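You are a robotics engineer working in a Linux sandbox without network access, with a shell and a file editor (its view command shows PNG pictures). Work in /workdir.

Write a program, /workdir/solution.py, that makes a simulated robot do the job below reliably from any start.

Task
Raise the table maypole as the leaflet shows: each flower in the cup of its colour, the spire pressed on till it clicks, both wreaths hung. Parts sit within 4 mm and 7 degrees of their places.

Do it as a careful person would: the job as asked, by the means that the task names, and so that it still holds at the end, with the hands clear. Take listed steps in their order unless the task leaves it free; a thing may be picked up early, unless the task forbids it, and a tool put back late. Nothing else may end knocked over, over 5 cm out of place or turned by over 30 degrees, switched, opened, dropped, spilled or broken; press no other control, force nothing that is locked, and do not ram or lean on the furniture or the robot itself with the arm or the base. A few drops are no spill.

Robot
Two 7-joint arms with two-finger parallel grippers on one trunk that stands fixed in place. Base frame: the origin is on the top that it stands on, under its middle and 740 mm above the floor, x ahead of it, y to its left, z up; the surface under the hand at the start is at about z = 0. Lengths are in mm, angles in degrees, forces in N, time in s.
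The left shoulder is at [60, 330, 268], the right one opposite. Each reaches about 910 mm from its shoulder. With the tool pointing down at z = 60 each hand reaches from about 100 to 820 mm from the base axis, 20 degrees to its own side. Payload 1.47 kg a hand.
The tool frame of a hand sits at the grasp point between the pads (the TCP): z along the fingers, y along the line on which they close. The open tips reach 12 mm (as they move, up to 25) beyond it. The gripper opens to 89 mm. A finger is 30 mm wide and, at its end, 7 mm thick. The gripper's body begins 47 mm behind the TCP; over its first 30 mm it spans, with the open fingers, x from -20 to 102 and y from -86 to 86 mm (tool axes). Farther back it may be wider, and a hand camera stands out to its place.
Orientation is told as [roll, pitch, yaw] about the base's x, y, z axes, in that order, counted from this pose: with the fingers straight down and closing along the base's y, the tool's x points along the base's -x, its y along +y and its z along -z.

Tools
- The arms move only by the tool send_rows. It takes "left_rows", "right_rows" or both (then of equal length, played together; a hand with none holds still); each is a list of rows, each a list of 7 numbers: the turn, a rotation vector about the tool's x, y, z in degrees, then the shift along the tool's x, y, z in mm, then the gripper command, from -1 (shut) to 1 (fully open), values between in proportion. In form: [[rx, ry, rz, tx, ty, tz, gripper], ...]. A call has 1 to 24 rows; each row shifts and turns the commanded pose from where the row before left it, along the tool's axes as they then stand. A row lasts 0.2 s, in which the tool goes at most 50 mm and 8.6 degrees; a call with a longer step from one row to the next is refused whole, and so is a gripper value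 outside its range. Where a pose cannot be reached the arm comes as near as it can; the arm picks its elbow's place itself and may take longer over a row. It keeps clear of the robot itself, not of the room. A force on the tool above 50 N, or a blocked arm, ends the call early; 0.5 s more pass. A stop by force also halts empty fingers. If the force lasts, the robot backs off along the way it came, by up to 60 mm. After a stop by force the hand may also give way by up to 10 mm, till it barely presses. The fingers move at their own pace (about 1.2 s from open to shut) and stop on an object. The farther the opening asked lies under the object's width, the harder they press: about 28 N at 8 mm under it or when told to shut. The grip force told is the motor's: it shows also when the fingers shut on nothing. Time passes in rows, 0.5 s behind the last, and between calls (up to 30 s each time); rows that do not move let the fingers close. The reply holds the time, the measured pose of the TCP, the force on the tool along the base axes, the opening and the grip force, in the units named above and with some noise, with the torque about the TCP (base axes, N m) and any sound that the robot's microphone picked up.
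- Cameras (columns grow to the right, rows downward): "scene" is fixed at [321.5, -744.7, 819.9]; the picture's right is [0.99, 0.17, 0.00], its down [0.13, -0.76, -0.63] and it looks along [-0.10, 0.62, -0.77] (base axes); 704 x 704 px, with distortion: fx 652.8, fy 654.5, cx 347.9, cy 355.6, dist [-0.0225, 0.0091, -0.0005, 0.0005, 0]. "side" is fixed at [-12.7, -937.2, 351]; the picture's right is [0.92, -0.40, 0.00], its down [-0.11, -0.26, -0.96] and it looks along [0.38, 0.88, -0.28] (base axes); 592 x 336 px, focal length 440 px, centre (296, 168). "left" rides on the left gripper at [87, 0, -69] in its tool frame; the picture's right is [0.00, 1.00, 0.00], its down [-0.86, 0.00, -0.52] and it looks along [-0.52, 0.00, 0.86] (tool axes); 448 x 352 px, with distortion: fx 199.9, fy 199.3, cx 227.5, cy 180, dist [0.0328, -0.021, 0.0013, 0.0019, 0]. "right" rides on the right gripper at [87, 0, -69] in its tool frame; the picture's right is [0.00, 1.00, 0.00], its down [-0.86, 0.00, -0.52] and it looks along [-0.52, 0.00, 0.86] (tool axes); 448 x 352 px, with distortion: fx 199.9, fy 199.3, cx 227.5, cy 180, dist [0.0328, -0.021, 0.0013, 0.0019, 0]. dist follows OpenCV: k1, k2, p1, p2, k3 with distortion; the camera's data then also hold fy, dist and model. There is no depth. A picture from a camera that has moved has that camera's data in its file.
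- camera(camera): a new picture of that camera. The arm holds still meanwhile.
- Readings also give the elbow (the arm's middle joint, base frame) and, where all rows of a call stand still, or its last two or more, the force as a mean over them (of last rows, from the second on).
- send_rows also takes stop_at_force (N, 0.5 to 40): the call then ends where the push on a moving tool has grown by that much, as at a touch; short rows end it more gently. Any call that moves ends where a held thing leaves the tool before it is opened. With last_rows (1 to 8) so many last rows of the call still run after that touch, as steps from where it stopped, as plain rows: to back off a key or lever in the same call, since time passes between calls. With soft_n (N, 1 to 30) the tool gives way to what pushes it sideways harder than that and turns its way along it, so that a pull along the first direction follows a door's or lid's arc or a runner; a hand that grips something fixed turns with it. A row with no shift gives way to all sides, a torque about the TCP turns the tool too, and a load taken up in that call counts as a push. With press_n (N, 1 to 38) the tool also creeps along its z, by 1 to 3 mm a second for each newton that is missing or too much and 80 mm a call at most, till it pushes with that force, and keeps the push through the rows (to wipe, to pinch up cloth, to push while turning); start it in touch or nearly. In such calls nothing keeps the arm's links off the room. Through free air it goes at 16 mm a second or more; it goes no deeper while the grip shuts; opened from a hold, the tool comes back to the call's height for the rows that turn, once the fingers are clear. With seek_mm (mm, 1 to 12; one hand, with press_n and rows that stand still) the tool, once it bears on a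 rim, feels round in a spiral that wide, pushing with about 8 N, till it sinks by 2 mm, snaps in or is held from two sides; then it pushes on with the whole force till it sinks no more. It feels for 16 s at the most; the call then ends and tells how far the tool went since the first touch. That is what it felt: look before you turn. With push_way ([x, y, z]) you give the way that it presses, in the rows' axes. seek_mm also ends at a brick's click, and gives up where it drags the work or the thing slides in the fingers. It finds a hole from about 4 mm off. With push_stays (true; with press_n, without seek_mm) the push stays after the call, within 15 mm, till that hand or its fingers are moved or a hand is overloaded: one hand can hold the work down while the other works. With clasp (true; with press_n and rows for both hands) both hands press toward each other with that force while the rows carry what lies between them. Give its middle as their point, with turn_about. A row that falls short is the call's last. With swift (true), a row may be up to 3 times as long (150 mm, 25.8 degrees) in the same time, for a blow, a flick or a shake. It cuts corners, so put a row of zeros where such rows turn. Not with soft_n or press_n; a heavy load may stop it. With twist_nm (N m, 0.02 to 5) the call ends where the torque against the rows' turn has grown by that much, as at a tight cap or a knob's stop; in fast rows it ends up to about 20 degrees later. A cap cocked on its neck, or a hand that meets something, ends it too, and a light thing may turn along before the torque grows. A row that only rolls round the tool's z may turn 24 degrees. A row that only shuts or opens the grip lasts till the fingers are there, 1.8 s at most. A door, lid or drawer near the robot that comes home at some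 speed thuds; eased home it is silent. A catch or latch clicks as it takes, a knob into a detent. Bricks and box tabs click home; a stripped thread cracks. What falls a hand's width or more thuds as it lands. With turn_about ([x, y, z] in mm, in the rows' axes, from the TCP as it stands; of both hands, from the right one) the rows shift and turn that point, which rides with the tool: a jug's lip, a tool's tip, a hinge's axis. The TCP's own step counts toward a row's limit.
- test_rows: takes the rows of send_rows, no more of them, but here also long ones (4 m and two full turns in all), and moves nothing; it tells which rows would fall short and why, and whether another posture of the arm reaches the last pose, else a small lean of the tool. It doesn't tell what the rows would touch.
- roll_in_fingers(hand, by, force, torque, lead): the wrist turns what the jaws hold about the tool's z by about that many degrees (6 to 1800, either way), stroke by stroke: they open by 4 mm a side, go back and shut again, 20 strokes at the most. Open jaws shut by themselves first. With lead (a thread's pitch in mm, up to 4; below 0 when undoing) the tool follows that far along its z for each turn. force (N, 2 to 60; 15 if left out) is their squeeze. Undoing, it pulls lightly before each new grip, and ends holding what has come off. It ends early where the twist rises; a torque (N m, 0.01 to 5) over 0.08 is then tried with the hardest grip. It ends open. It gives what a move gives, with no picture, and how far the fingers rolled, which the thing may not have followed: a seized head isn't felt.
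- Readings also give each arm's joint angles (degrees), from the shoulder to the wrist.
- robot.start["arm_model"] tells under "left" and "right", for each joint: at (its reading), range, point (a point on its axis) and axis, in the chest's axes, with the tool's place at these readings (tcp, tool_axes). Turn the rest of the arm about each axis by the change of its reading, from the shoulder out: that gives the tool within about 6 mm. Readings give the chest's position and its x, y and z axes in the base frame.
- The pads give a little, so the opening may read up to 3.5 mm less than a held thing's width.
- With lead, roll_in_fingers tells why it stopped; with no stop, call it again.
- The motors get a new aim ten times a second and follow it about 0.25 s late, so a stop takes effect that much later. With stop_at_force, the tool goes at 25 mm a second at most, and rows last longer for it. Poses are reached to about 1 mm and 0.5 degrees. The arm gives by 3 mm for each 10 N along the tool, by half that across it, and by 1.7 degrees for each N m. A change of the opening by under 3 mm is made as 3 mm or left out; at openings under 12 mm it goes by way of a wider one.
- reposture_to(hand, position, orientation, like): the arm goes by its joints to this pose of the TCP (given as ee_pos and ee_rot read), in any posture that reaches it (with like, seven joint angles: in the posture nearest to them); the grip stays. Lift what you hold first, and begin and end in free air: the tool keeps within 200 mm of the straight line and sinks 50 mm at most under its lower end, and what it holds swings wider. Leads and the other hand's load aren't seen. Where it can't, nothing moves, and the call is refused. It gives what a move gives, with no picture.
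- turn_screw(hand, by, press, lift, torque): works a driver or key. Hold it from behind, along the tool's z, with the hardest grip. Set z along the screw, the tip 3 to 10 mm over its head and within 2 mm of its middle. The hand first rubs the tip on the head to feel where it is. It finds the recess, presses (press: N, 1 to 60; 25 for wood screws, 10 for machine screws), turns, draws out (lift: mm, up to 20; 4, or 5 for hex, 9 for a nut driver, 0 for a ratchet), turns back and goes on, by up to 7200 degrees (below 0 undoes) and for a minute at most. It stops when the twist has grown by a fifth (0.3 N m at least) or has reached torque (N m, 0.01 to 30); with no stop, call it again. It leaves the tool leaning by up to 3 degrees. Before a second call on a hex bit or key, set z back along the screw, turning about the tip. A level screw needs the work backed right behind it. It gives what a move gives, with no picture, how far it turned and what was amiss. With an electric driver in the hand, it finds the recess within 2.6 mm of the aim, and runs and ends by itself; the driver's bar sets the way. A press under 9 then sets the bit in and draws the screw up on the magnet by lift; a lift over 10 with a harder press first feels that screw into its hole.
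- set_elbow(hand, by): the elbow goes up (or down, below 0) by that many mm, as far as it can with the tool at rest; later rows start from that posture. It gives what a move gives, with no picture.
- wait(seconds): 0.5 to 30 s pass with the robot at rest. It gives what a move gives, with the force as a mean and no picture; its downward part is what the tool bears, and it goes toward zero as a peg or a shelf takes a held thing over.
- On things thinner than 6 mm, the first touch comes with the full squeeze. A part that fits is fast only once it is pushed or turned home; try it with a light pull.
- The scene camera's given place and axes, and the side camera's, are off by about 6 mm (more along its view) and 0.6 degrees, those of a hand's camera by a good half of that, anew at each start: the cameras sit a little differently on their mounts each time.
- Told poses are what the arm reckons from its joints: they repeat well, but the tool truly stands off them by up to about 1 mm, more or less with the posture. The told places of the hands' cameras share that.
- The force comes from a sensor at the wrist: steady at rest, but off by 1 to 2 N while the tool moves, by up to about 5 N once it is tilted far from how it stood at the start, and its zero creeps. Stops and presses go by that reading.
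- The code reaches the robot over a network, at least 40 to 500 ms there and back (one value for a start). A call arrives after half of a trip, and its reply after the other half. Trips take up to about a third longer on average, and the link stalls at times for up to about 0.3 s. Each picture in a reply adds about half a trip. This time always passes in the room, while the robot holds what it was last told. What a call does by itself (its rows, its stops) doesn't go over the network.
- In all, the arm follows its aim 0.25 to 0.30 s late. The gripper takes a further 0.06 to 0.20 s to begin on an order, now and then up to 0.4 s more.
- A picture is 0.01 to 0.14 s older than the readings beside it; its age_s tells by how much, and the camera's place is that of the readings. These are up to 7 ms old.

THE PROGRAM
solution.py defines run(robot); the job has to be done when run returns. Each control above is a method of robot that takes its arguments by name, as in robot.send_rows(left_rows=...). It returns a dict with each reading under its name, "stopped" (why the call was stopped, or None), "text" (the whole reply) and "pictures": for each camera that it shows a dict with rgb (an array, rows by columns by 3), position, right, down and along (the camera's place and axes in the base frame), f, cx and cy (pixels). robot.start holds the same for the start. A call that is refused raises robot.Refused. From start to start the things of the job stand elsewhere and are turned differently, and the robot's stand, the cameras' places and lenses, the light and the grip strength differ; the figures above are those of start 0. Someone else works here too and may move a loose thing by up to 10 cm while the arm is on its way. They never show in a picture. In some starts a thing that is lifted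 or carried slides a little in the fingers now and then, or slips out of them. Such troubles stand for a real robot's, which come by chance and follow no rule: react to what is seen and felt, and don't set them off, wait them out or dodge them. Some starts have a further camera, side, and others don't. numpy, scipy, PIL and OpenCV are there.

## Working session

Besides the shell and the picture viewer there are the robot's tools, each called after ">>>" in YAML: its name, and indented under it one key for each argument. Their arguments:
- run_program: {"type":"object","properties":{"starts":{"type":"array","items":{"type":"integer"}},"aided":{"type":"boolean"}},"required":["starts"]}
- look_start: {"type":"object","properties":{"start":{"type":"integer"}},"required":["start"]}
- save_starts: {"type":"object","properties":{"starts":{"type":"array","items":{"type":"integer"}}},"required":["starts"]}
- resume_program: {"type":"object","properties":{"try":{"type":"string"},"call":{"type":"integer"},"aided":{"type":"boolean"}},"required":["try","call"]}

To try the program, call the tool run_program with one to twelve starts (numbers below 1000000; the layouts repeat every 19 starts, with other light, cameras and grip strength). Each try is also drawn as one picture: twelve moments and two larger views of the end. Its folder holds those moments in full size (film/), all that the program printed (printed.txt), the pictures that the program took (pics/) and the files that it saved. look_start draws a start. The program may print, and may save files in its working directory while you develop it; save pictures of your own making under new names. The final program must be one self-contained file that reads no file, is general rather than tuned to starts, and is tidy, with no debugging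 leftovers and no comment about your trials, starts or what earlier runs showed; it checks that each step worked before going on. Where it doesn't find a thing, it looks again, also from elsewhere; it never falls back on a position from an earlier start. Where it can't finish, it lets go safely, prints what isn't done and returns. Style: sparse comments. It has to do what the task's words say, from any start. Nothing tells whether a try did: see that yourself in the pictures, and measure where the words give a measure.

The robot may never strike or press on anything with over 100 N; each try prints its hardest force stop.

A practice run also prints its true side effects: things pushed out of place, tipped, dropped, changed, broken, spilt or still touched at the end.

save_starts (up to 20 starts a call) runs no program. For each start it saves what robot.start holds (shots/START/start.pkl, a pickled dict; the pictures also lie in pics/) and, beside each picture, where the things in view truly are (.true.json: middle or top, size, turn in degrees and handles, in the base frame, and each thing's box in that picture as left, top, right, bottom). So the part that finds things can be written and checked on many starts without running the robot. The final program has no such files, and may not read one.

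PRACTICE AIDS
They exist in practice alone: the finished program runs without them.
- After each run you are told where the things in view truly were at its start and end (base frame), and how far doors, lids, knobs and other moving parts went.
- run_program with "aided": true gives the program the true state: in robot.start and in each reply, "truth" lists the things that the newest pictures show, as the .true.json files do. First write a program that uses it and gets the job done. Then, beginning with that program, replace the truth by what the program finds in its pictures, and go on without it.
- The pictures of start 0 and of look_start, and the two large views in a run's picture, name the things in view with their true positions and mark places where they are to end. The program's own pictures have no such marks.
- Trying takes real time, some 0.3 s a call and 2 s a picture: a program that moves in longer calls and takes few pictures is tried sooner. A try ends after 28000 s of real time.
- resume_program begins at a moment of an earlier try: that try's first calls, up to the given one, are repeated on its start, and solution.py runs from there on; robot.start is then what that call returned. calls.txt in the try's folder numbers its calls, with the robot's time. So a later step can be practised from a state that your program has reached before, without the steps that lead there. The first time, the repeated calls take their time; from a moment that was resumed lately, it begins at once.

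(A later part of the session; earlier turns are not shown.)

View /workdir/v/m4.png

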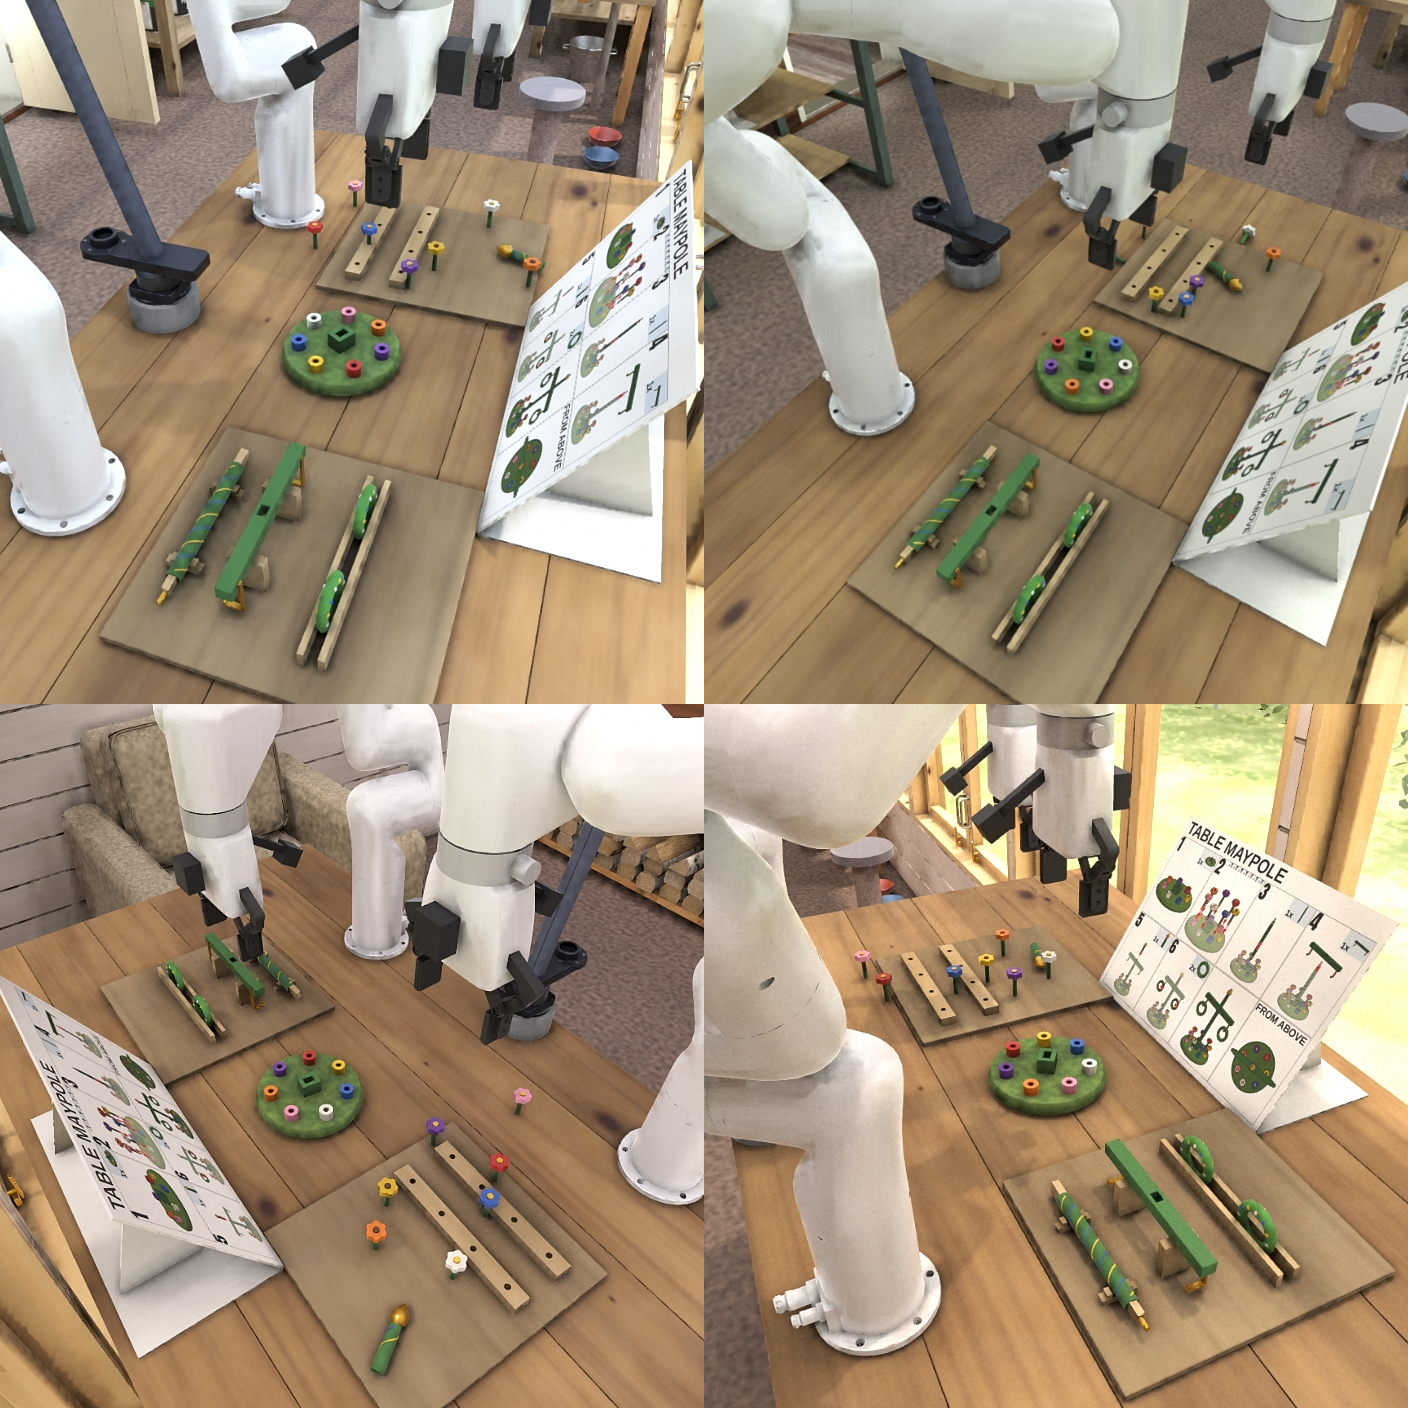

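View /workdir/v/m8.png

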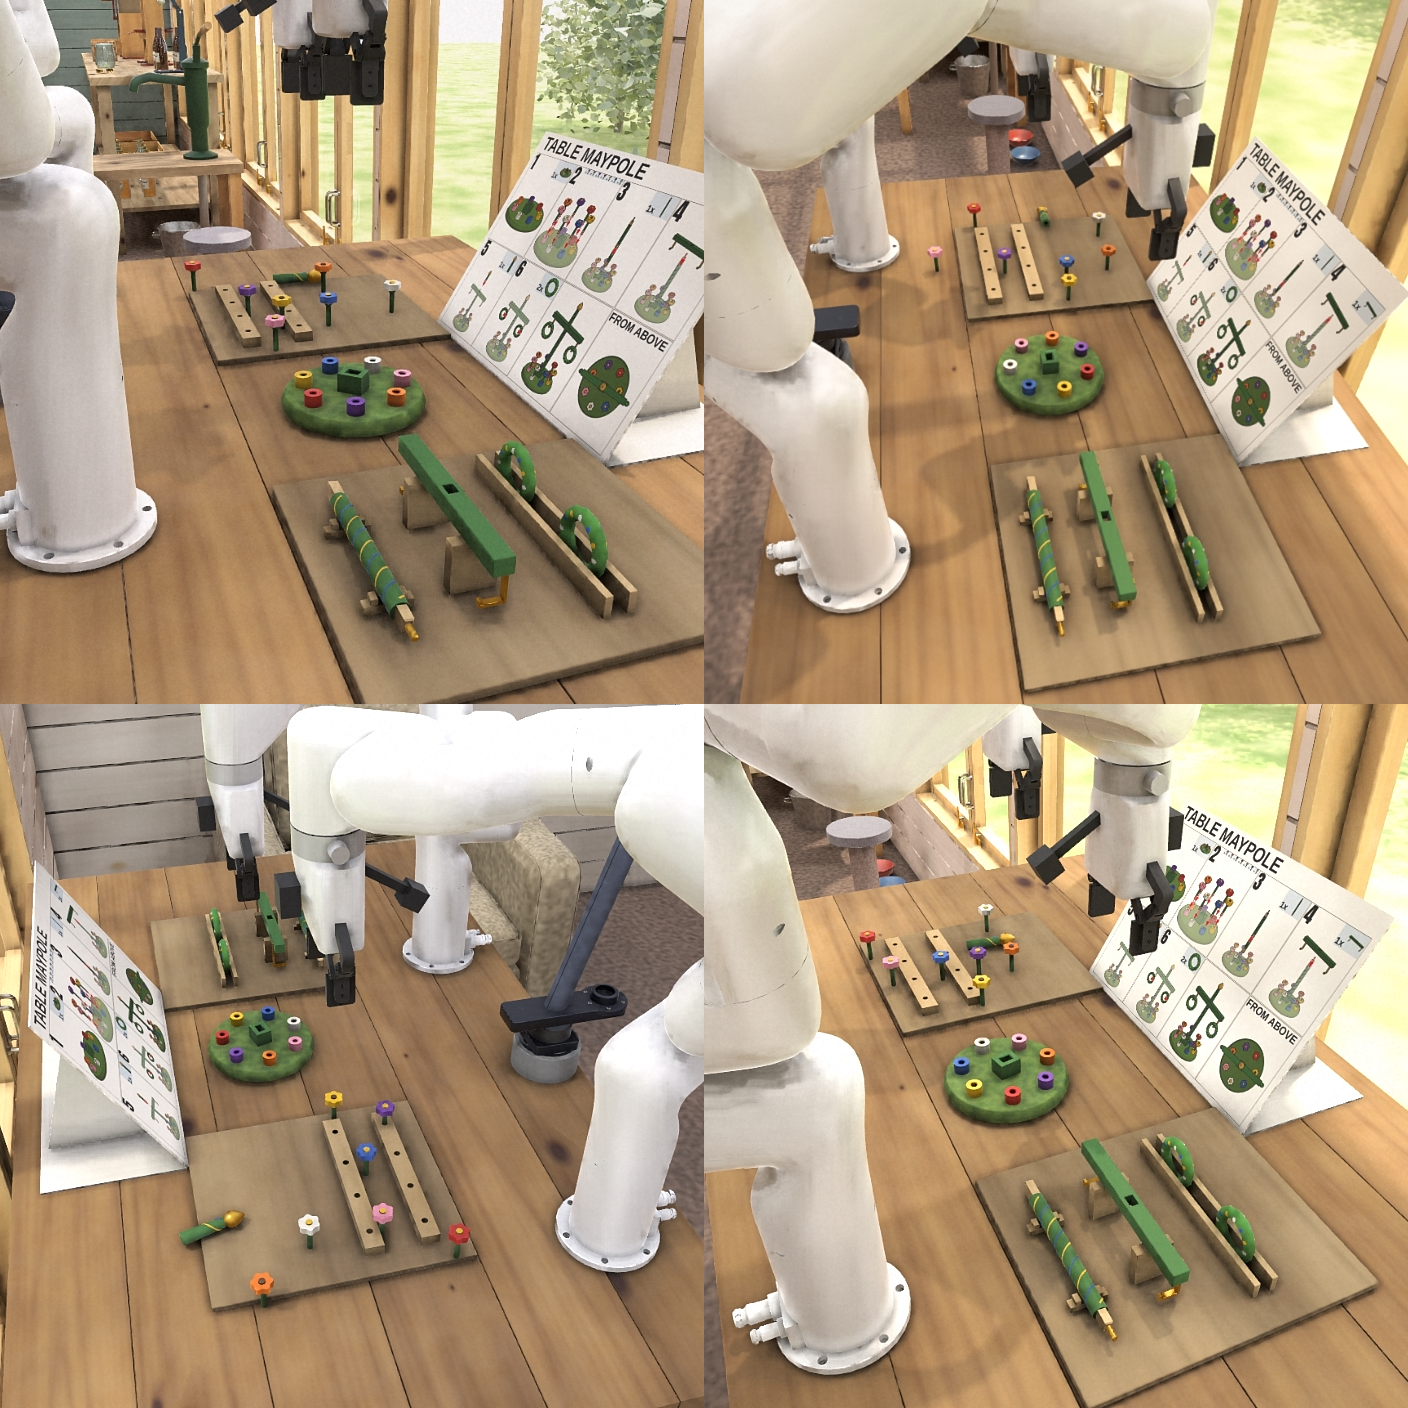

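>>> look_start:
  start: 3

```text
time: 0.0
left_ee_pos: [444.8, 127.5, 248.8]
left_ee_rot: [0.0, 0.0, 0.0]
left_wrist_force: [0.0, 0.0, 0.0]
left_moment: [0.0, 0.0, 0.0]
left_gripper_width: 88.8
left_grasp_force: 0.1
left_joint angles: [40.3, -7.5, -11.9, 121.5, -1.7, 65.9, -150.9]
left_elbow: [76.8, 330.1, 565.1]
right_ee_pos: [397.0, -237.9, 306.1]
right_ee_rot: [0.0, 0.0, 0.0]
right_wrist_force: [0.0, 0.0, 0.0]
right_moment: [0.0, 0.0, 0.0]
right_gripper_width: 88.8
right_grasp_force: 0.1
right_joint angles: [75.7, -39.7, -44.4, 126.9, -26.7, 84.4, -138.4]
right_elbow: [57.0, -492.0, 517.0]
chest position: [0.1, 0.1, 267.9]
chest axes: [[1.0, -0.0002, 0.0], [0.0002, 1.0, 0.0], [0.0, 0.0, 1.0]]
pictures: runs/002_start3/pics/000_scene.png, runs/002_start3/pics/000_right.png, runs/002_start3/pics/000_left.png, runs/002_start3/pics/000_side.png
```

```bash
cd /workdir; cat > solution.py <<'E'
import numpy as np, cv2, pickle
from scipy.spatial.transform import Rotation as Rot
R0=np.diag([-1.,1.,-1.])
def rpy(r,p,y): return Rot.from_euler('xyz',[r,p,y],degrees=True).as_matrix()@R0
class Arm:
    def __init__(s,robot,side):
        s.r=robot; s.side=side; s.g=1.0; s.sync(robot.start)
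    def sync(s,d):
        s.p=np.array(d[s.side+'_ee_pos'],float); s.R=rpy(*d[s.side+'_ee_rot'])
    def go(s,p,R,**k):
        p=np.array(p,float)
        rv=Rot.from_matrix(s.R.T@R).as_rotvec()
        n=int(max(1,np.ceil(np.linalg.norm(p-s.p)/45),np.ceil(np.degrees(np.linalg.norm(rv))/8)))
        rows=[];Rc=s.R
        for i in range(n):
            rows.append(list(np.degrees(rv/n))+list(Rc.T@((p-s.p)/n))+[s.g])
            Rc=Rc@Rot.from_rotvec(rv/n).as_matrix()
        for i in range(0,n,24):
            d=s.r.send_rows(**{s.side+'_rows':[[float(x) for x in r] for r in rows[i:i+24]]},**k)
        s.p=p;s.R=R
        print('go',p,d[s.side+'_ee_pos'],d[s.side+'_ee_rot'],d['stopped'],list(d.get('pictures',{})))
        return d
CAM=np.array([87.,0,-69]); AL=np.array([-0.5165,0,0.8563])
def run(robot):
    L=Arm(robot,'left');Rr=Arm(robot,'right')
    def view(a,target,R,dist):
        p=np.array(target)-R@AL*dist-R@CAM
        d=a.go(p,R); d=robot.camera(camera=a.side); return d
    d=L.go([300,350,330],rpy(0,0,0))
    print(d['text'])
    T={t['name']:t for t in robot.start['truth']}
    c=np.array(T['maypole leaflet']['centre'])
    for y in (140,0,-140):
        for x,z in ((10,200),(-45,100)):
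            d=view(Rr,[c[0]+x,c[1]+y,z],rpy(0,-28,0),160)
    print(d['text'])
    f=np.array(T['maypole foot']['centre'])
    view(Rr,f,rpy(0,0,0),200)
    view(Rr,f,rpy(0,31,0),180)
    m=np.array(T['maypole mast']['centre']); cb=np.array(T['crossbar']['centre'])
    Rr.go([300,-300,250],rpy(0,0,0))
    view(Rr,cb,rpy(0,31,0),220)
    view(Rr,m+[0,70,0],rpy(0,0,0),160)
    view(Rr,m+[0,-70,0],rpy(0,0,0),160)
    view(Rr,cb+[0,70,0],rpy(0,-15,0),160)
    view(Rr,cb+[0,-70,0],rpy(0,-15,0),160)
    view(Rr,cb+[90,50,0],rpy(0,-15,0),160)
    view(Rr,cb+[0,-90,0],rpy(0,-15,80),170)
    sp=np.array(T['maypole spire']['centre'])
    view(L,sp,rpy(0,15,0),160)
    view(L,np.array(T['yellow wooden flower']['centre']),rpy(0,0,0),170)
    robot.camera(camera='scene')
E
```

```text
(no output)
```

>>> run_program:
  starts: [7]
  aided: true

```text
start 7: the program ran to its end; ended at 34 s after 37 calls; force stops 0; side effects: none; picture: runs/003_start7/film.png
truly, at the start (base frame, mm): maypole foot middle [365.0, -73.0, 22.0], turned 57.0 degrees; white wooden flower middle [479.0, 168.0, 32.0], turned -128.0 degrees; blue wooden flower middle [322.0, 187.0, 32.0], turned 116.0 degrees; yellow wooden flower middle [382.0, 201.0, 32.0], turned -133.0 degrees; red wooden flower middle [216.0, 228.0, 23.0], turned -143.0 degrees; purple wooden flower middle [406.0, 140.0, 32.0], turned 165.0 degrees; orange wooden flower middle [440.0, 275.0, 32.0], turned 95.0 degrees; pink wooden flower middle [203.0, 317.0, 23.0], turned -98.0 degrees; maypole mast middle [277.0, -385.0, 25.0], turned 180.0 degrees; crossbar middle [346.0, -382.0, 45.0], turned -90.0 degrees; wooden wreath middle [436.0, -327.0, 37.0], turned -90.0 degrees; wooden wreath middle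 [436.0, -437.0, 37.0], turned -90.0 degrees; maypole spire middle [488.0, 233.0, 19.0], turned 74.0 degrees; flower board middle [391.0, 218.0, 12.0], turned -90.0 degrees; maypole leaflet middle [648.0, -82.0, 133.0], turned -90.0 degrees; pole board middle [391.0, -382.0, 27.0], turned -90.0 degrees
truly, at the end (base frame, mm): maypole foot middle [365.0, -73.0, 22.0], turned 57.0 degrees; white wooden flower middle [479.0, 168.0, 32.0], turned -128.0 degrees; blue wooden flower middle [322.0, 187.0, 32.0], turned 116.0 degrees; yellow wooden flower middle [382.0, 201.0, 32.0], turned -133.0 degrees; red wooden flower middle [216.0, 228.0, 23.0], turned -143.0 degrees; purple wooden flower middle [406.0, 140.0, 32.0], turned 165.0 degrees; orange wooden flower middle [440.0, 275.0, 32.0], turned 95.0 degrees; pink wooden flower middle [203.0, 317.0, 23.0], turned -98.0 degrees; maypole mast middle [277.0, -385.0, 25.0], turned 180.0 degrees; crossbar middle [346.0, -382.0, 45.0], turned -90.0 degrees; wooden wreath middle [436.0, -327.0, 37.0], turned -90.0 degrees; wooden wreath middle [436.0, -437.0, 37.0], turned -90.0 degrees; maypole spire middle [488.0, 233.0, 19.0], turned 74.0 degrees; flower board middle [391.0, 218.0, 12.0], turned -90.0 degrees; pole board middle [391.0, -382.0, 27.0], turned -90.0 degrees; maypole leaflet middle [648.0, -82.0, 133.0], turned -90.0 degrees
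truly, parts that move: right fifth garden window turns from 0 (shut) to 70 (open) degrees: 0 at the start, 0 to 0 on the way, 0 at the end; left sixth garden window turns from 0 (shut) to 70 (open) degrees: 0 at the start, 0 to 0 on the way, 0 at the end
go [300. 350. 330.] [299.0, 350.1, 330.1] [-0.2, -0.2, 0.0] None []
time: 1.8
left_ee_pos: [299.0, 350.1, 330.1]
left_ee_rot: [-0.2, -0.2, 0.0]
left_wrist_force: [-0.1, 0.0, 0.0]
left_moment: [0.0, -0.02, 0.0]
left_gripper_width: 88.8
left_grasp_force: 0.0
left_joint angles: [31.9, -52.9, -21.5, 137.6, -16.9, 92.9, -162.4]
left_elbow: [-103.1, 454.0, 484.0]
right_ee_pos: [365.8, -136.5, 306.4]
right_ee_rot: [0.0, 0.2, 0.1]
right_wrist_force: [0.1, -0.1, 0.2]
right_moment: [0.02, 0.03, 0.0]
right_gripper_width: 88.8
right_grasp_force: 0.1
right_joint angles: [55.0, -24.1, -18.7, 126.1, -7.6, 77.1, -140.5]
right_elbow: [31.2, -401.1, 556.0]
left joints allow a turn about the tool's z of: [90.0, -360.0]
chest position: [-0.2, -0.1, 268.0]
chest axes: [[1.0, 0.0001, 0.0], [-0.0001, 1.0, 0.0], [0.0, 0.0, 1.0]]
go [629.92182946  58.         262.09439591] [630.1, 58.8, 262.8] [0.1, -27.8, 0.1] None []
go [574.92182946  58.         162.09439591] [574.8, 58.1, 162.5] [0.1, -28.1, 0.1] None []
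go [629.92182946 -82.         262.09439591] [629.6, -82.6, 262.7] [0.1, -28.0, 0.1] None []
go [574.92182946 -82.         162.09439591] [575.1, -81.6, 162.4] [0.1, -28.1, 0.1] None []
go [ 629.92182946 -222.          262.09439591] [630.1, -221.9, 262.3] [0.2, -28.0, 0.1] None []
go [ 574.92182946 -222.          162.09439591] [575.2, -222.3, 162.8] [0.1, -28.2, 0.1] None []
taken
go [348.7  -73.   124.26] [349.0, -72.8, 124.7] [0.0, 0.0, 0.0] None []
go [403.72996268 -73.          98.04885829] [403.9, -72.1, 98.7] [0.6, 30.9, 0.5] None []
go [ 300. -300.  250.] [300.6, -300.2, 249.9] [0.5, -0.2, 0.0] None []
go [ 384.66197039 -382.          161.0492393 ] [385.6, -381.7, 162.0] [0.1, 31.0, 0.1] None []
go [ 281.36  -315.      93.008] [282.4, -315.3, 93.3] [0.0, -0.6, -0.1] None []
go [ 281.36  -455.      93.008] [282.1, -454.0, 93.6] [0.0, -0.1, 0.1] None []
go [ 332.60967098 -312.          111.81913463] [333.2, -310.1, 112.4] [-0.1, -14.8, 0.2] None []
go [ 332.60967098 -452.          111.81913463] [333.4, -451.3, 112.1] [0.3, -14.9, 0.3] None []
go [ 422.60967098 -332.          111.81913463] [423.1, -331.9, 112.0] [0.2, -15.2, 0.1] None []
go [ 342.423611   -492.2827099   118.75355711] [389.8, -397.2, 114.0] [-0.1, -15.3, 33.3] None []
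go [509.81320222 233.          83.56223256] [509.7, 233.4, 82.8] [-0.1, 15.1, -0.1] None []
go [381.195 201.    108.571] [381.1, 201.7, 109.4] [-0.1, -0.4, 0.0] None []
```

```bash
cd /workdir; ls runs/003_start7 runs/003_start7/pics; cat runs/003_start7/calls.txt | head -20; cat > mont.py <<'E'
import sys
from PIL import Image, ImageDraw
out=sys.argv[1]; cols=int(sys.argv[2]); sc=float(sys.argv[3]); fs=sys.argv[4:]
ims=[Image.open(f).convert('RGB') for f in fs]
ims=[i.resize((int(i.width*sc),int(i.height*sc)),Image.LANCZOS) for i in ims]
w=max(i.width for i in ims);h=max(i.height for i in ims)
M=Image.new('RGB',(w*cols,h*((len(ims)+cols-1)//cols)))
for k,i in enumerate(ims):
    ImageDraw.Draw(i).text((2,2),fs[k].split('/')[-1],fill=(255,255,0))
    M.paste(i,((k%cols)*w,(k//cols)*h))
M.save(out)
E
F=($(ls runs/003_start7/pics/*right.png)); echo ${F[@]}; python3 mont.py v/a.png 3 1.4 ${F[@]:1:6}
```

```text
runs/003_start7:
calls.txt
film
film.png
pics
printed.txt
solution.py

runs/003_start7/pics:
000_left.json
000_left.png
000_right.json
000_right.png
000_scene.json
000_scene.png
000_side.json
000_side.png
003_right.json
003_right.png
006_right.json
006_right.png
008_right.json
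008_right.png
010_right.json
010_right.png
013_right.json
013_right.png
015_right.json
015_right.png
017_right.json
017_right.png
020_right.json
020_right.png
023_right.json
023_right.png
026_right.json
026_right.png
028_right.json
028_right.png
030_right.json
030_right.png
033_right.json
033_right.png
035_right.json
035_right.png
037_right.json
037_right.png
040_left.json
040_left.png
042_left.json
042_left.png
043_scene.json
043_scene.png
1 1.8 s send_rows
2 4.0 s send_rows
3 4.0 s camera
4 5.4 s send_rows
5 5.4 s camera
6 7.2 s send_rows
7 7.2 s camera
8 8.6 s send_rows
9 8.7 s camera
10 10.4 s send_rows
11 10.5 s camera
12 11.7 s send_rows
13 11.8 s camera
14 14.0 s send_rows
15 14.1 s camera
16 15.5 s send_rows
17 15.5 s camera
18 17.5 s send_rows
19 19.1 s send_rows
20 19.2 s camera
runs/003_start7/pics/000_right.png runs/003_start7/pics/003_right.png runs/003_start7/pics/006_right.png runs/003_start7/pics/008_right.png runs/003_start7/pics/010_right.png runs/003_start7/pics/013_right.png runs/003_start7/pics/015_right.png runs/003_start7/pics/017_right.png runs/003_start7/pics/020_right.png runs/003_start7/pics/023_right.png runs/003_start7/pics/026_right.png runs/003_start7/pics/028_right.png runs/003_start7/pics/030_right.png runs/003_start7/pics/033_right.png runs/003_start7/pics/035_right.png runs/003_start7/pics/037_right.png
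```

View /workdir/v/a.png

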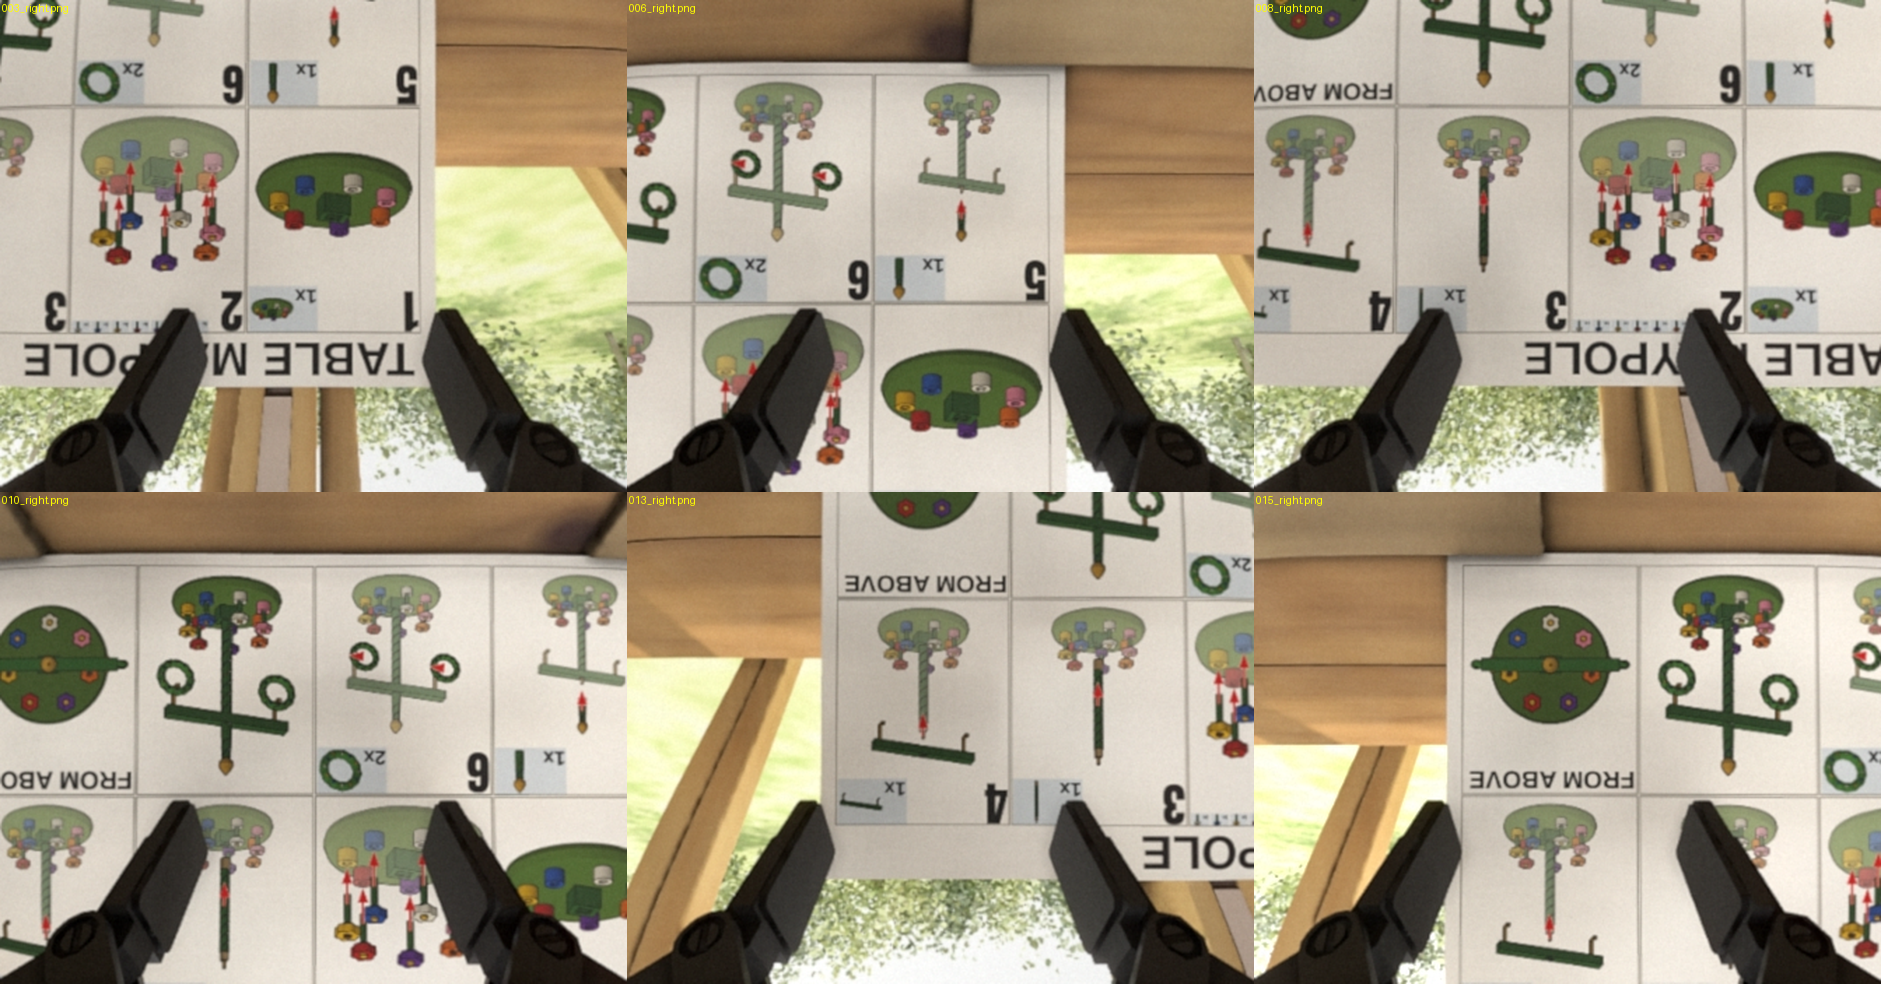

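```bash
cd /workdir; python3 -c "
from PIL import Image
P='runs/003_start7/pics/'
a=Image.open(P+'010_right.png').rotate(180).crop((100,120,448,310)).resize((348*4,190*4),Image.LANCZOS)
b=Image.open(P+'015_right.png').rotate(180).crop((40,10,310,310)).resize((270*3,300*3),Image.LANCZOS)
c=Image.open(P+'013_right.png').rotate(180).crop((50,100,310,290)).resize((260*3,190*3),Image.LANCZOS)
M=Image.new('RGB',(1600,1660));M.paste(a,(0,0));M.paste(b,(0,760));M.paste(c,(820,760));M.save('v/a.png')
"; F=($(ls runs/003_start7/pics/*right.png)); python3 mont.py v/b.png 3 1.4 ${F[@]:7:9} runs/003_start7/pics/04*left.png
```

```text
(no output)
```

View /workdir/v/a.png

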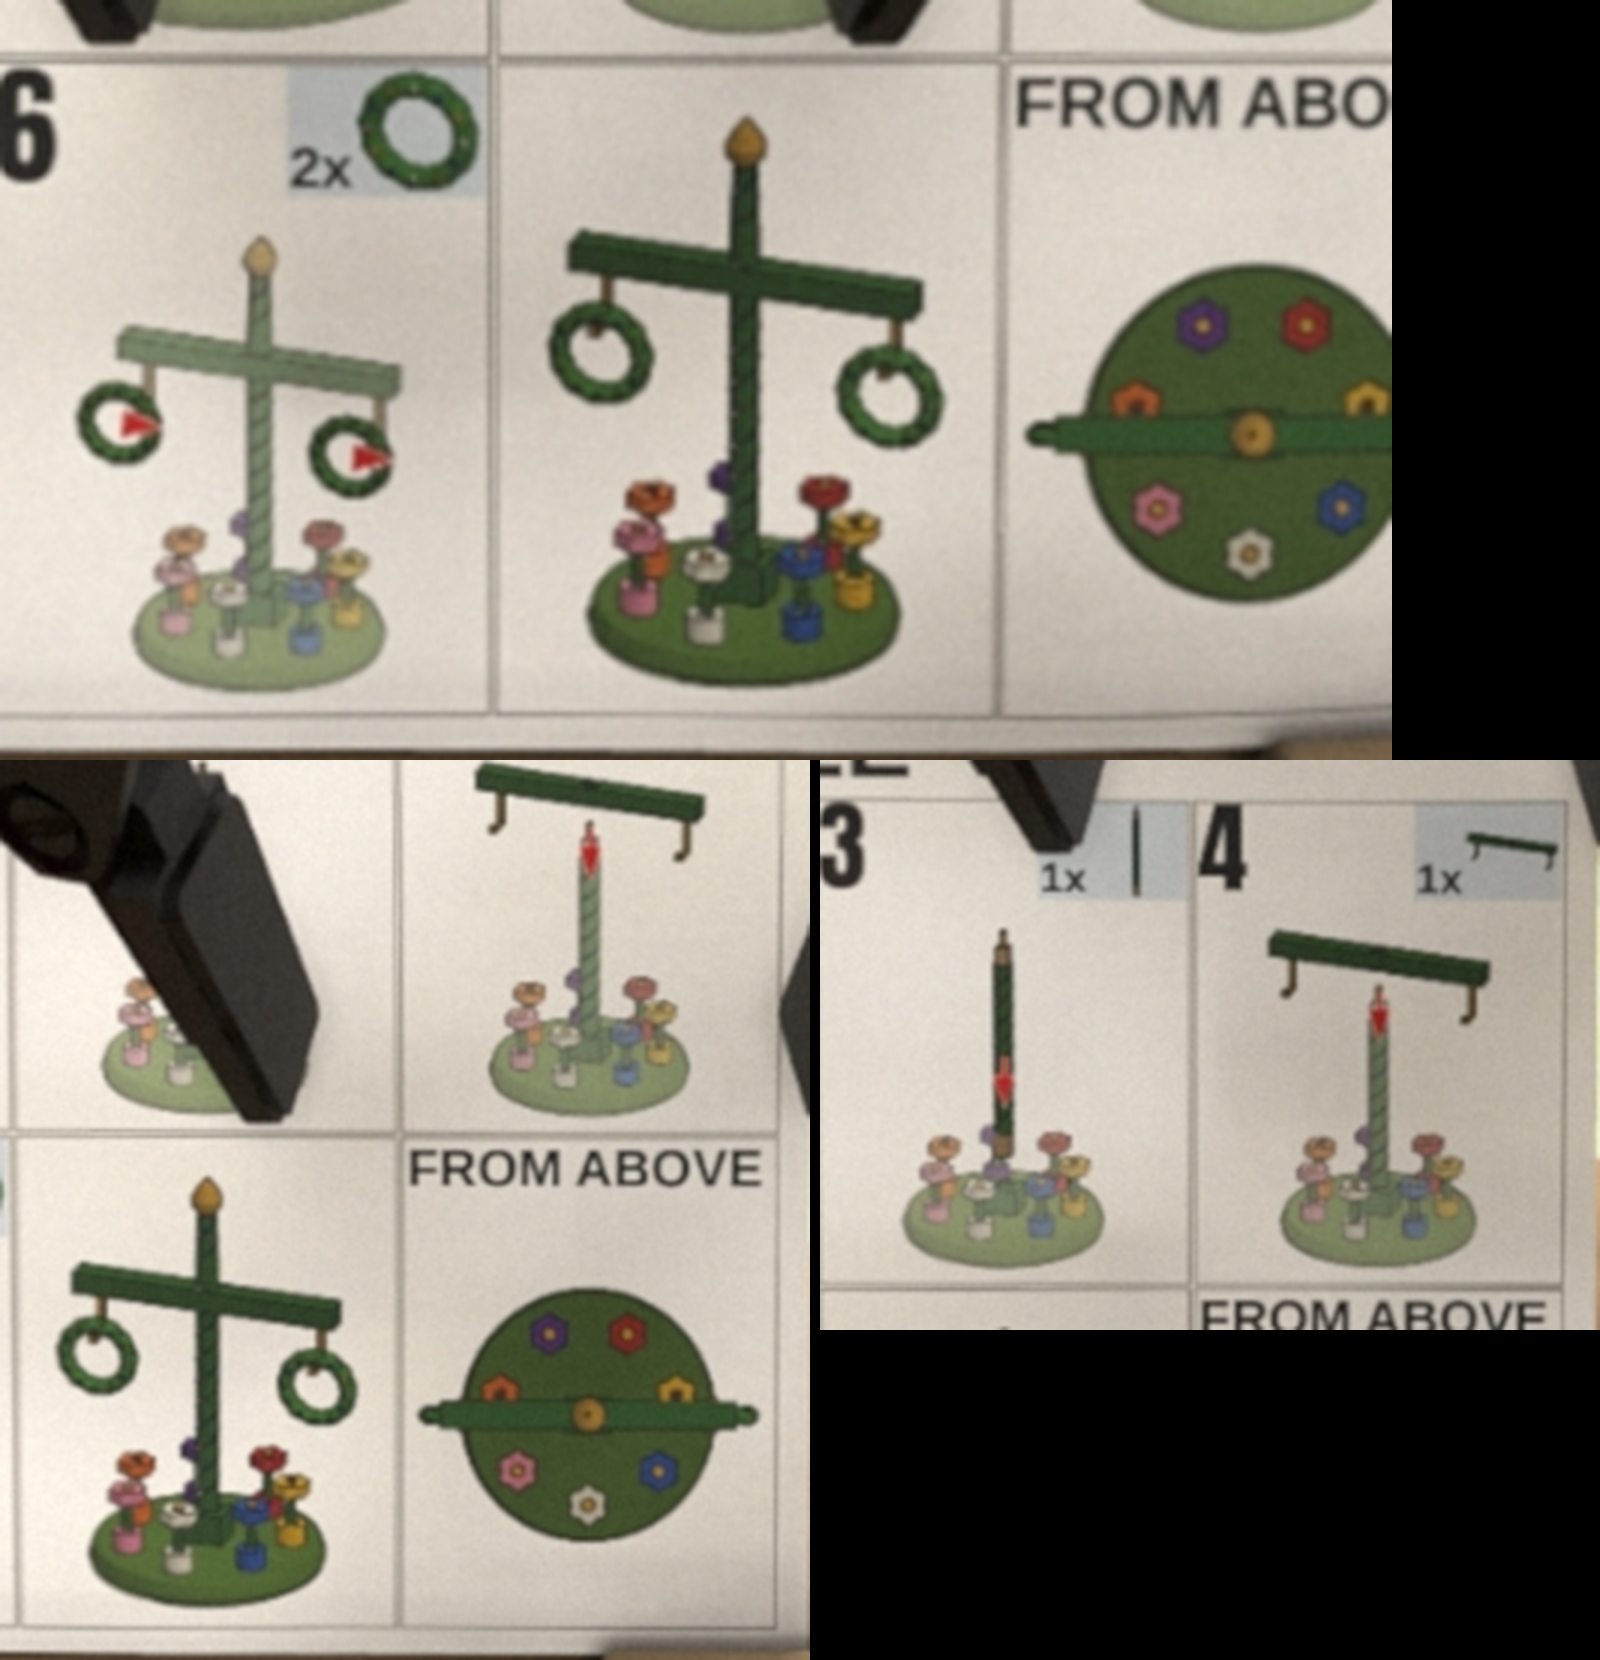

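View /workdir/v/b.png

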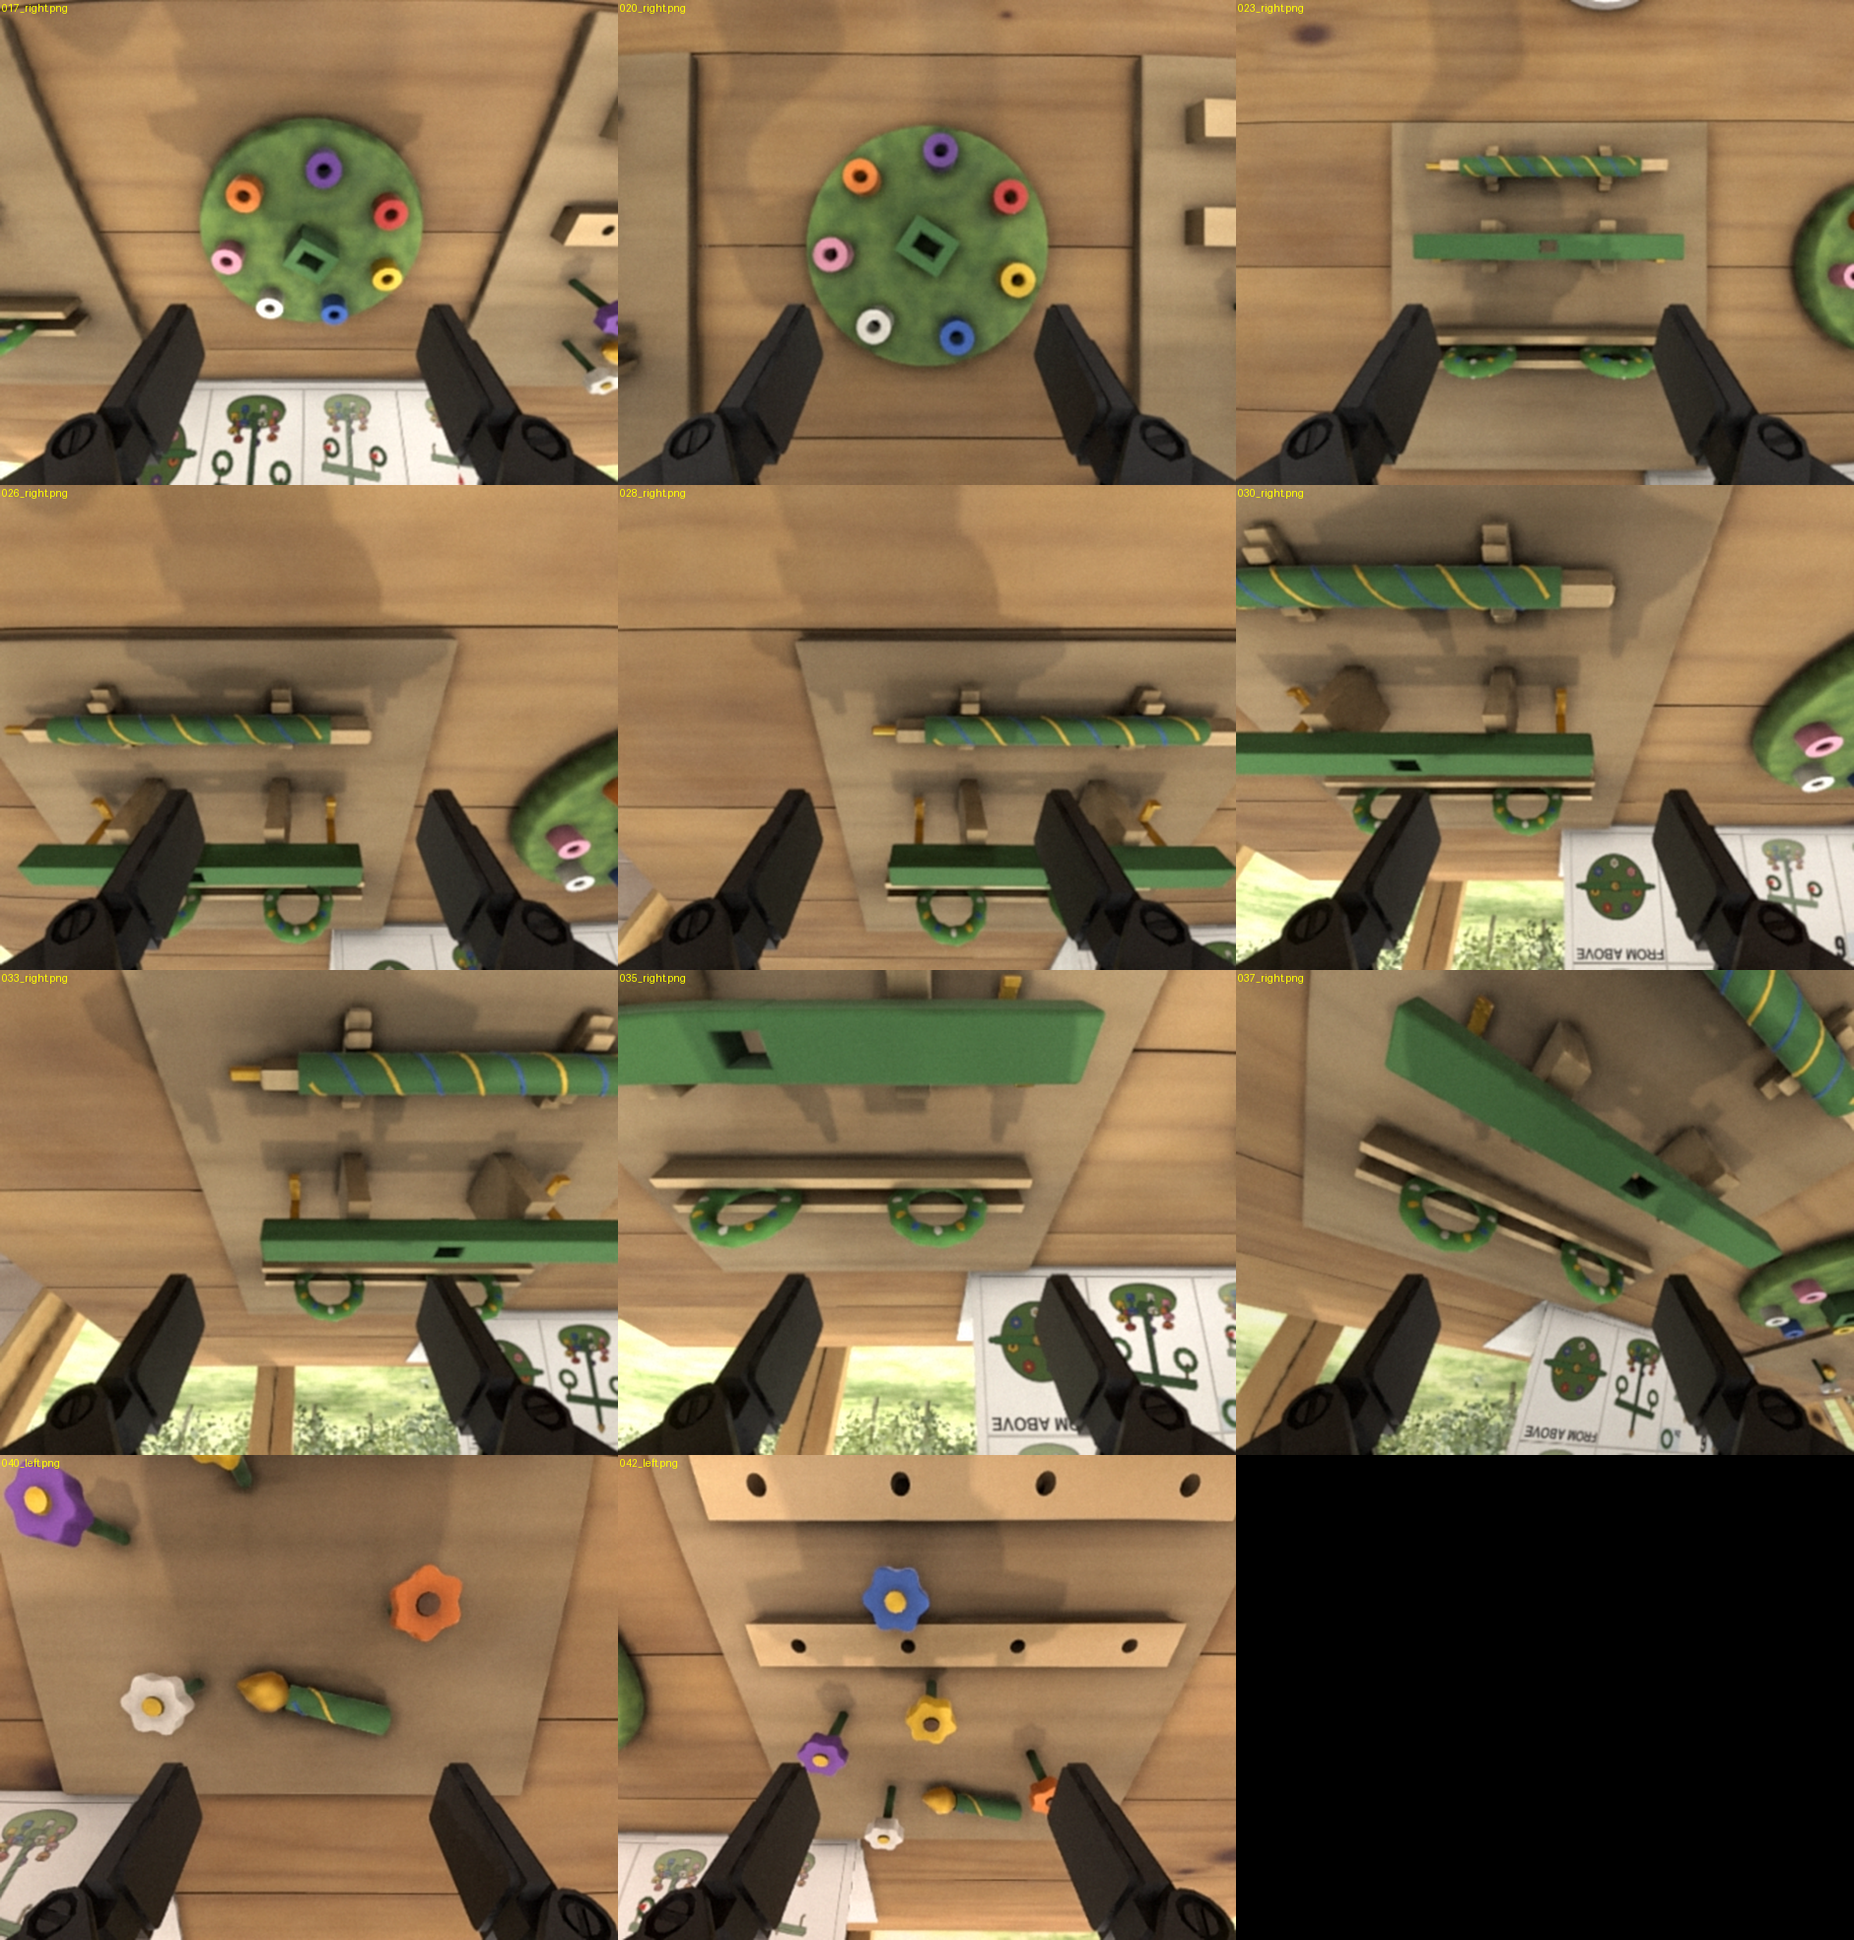

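```bash
cd /workdir; mkdir -p src; cat > src/base0.py <<'E'
import numpy as np, cv2, pickle
from scipy.spatial.transform import Rotation as Rot
R0=np.diag([-1.,1.,-1.])
def rpy(r,p,y): return Rot.from_euler('xyz',[r,p,y],degrees=True).as_matrix()@R0
LOG=[]
class Arm:
    def __init__(s,robot,side):
        s.r=robot; s.side=side; s.g=1.0; s.sync(robot.start)
    def sync(s,d):
        s.p=np.array(d[s.side+'_ee_pos'],float); s.R=rpy(*d[s.side+'_ee_rot']); s.d=d
    def rows(s,p,R,step=45,ang=8):
        p=np.array(p,float)
        rv=Rot.from_matrix(s.R.T@R).as_rotvec()
        n=int(max(1,np.ceil(np.linalg.norm(p-s.p)/step),np.ceil(np.degrees(np.linalg.norm(rv))/ang)))
        rows=[];Rc=s.R
        for i in range(n):
            rows.append([float(x) for x in list(np.degrees(rv/n))+list(Rc.T@((p-s.p)/n))+[s.g]])
            Rc=Rc@Rot.from_rotvec(rv/n).as_matrix()
        return rows
    def go(s,p,R,quiet=True,step=45,**k):
        p=np.array(p,float)
        rows=s.rows(p,R,step)+([[0,0,0,0,0,0,s.g]]*2 if not k else [])
        for i in range(0,len(rows),24):
            d=s.r.send_rows(**{s.side+'_rows':rows[i:i+24]},**k)
        LOG.append(dict(side=s.side,p0=s.p,R0=s.R,q0=s.d[s.side+'_joint angles'],p=p,R=R,q=d[s.side+'_joint angles'],pm=d[s.side+'_ee_pos'],rm=d[s.side+'_ee_rot']))
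        s.p=p;s.R=R;s.d=d
        e=np.array(d[s.side+'_ee_pos'])-p
        if not quiet or np.linalg.norm(e)>2 or d['stopped']: print('go',p.round(1),e.round(1),d[s.side+'_ee_rot'],d[s.side+'_joint angles'],d['stopped'],d[s.side+'_wrist_force'])
        if np.linalg.norm(e)>3 or d['stopped']: s.sync(d)
        return d
    def view(a,target,R,dist,name=''):
        p=np.array(target)-R@AL*dist-R@CAM
        a.go(p,R); return a.pic(name)
    def pic(a,name=''):
        d=a.r.camera(camera=a.side); PICS.append(dict(name=name,side=a.side,pic=d['pictures'][a.side],d={k:v for k,v in a.d.items() if k!='pictures'},keys=list(d),truth=d.get('truth'))); return d
PICS=[]
CAM=np.array([87.,0,-69]); AL=np.array([-0.5165,0,0.8563])
def save():
    pickle.dump(dict(log=LOG,pics=PICS),open('data.pkl','wb'))
E
cat src/base0.py > solution.py; cat >> solution.py <<'E'
def run(robot):
    L=Arm(robot,'left');Rr=Arm(robot,'right')
    T={t['name']:t for t in robot.start['truth']}
    L.go([330,380,300],rpy(0,0,0))
    f=np.array(T['maypole foot']['centre'])+[0,0,10]
    d=robot.test_rows(right_rows=[[0,0,0,0,0,100,1],[0,0,-100,0,0,0,1]]); print(d)
    d=robot.test_rows(right_rows=[[0,0,0,0,0,100,1],[0,0,0,300,140,100,1]]); print(d)
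    Rr.go([f[0],f[1],200],rpy(0,0,0))
    for yaw in (0,-60,-120,-180,-240):
        for pit,dist in ((30,170),(0,190),(10,150)):
            Rr.view(f,rpy(0,pit,yaw),dist,'foot')
    Rr.go([f[0],f[1],220],rpy(0,0,-120))
    Rr.go([f[0],f[1]-200,220],rpy(0,0,-90))
    m=np.array(T['maypole mast']['centre']); cb=np.array(T['crossbar']['centre'])
    for yaw in (-90,-180,-90,0):
        Rr.go([cb[0],cb[1],200],rpy(0,0,yaw))
        for pit in (25,-15):
            for t in (m+[0,95,0],m+[0,-90,0],cb+[0,0,25],cb+[0,80,0],cb+[90,55,0]):
                R=rpy(0,pit,yaw); dist=150
                while (t-R@AL*dist-R@CAM)[2]<105: dist+=5
                if yaw==-180 and pit<0 and t[0]>cb[0]+50: continue
                Rr.view(t,R,dist,'pole')
    save()
E
```

```text
(no output)
```

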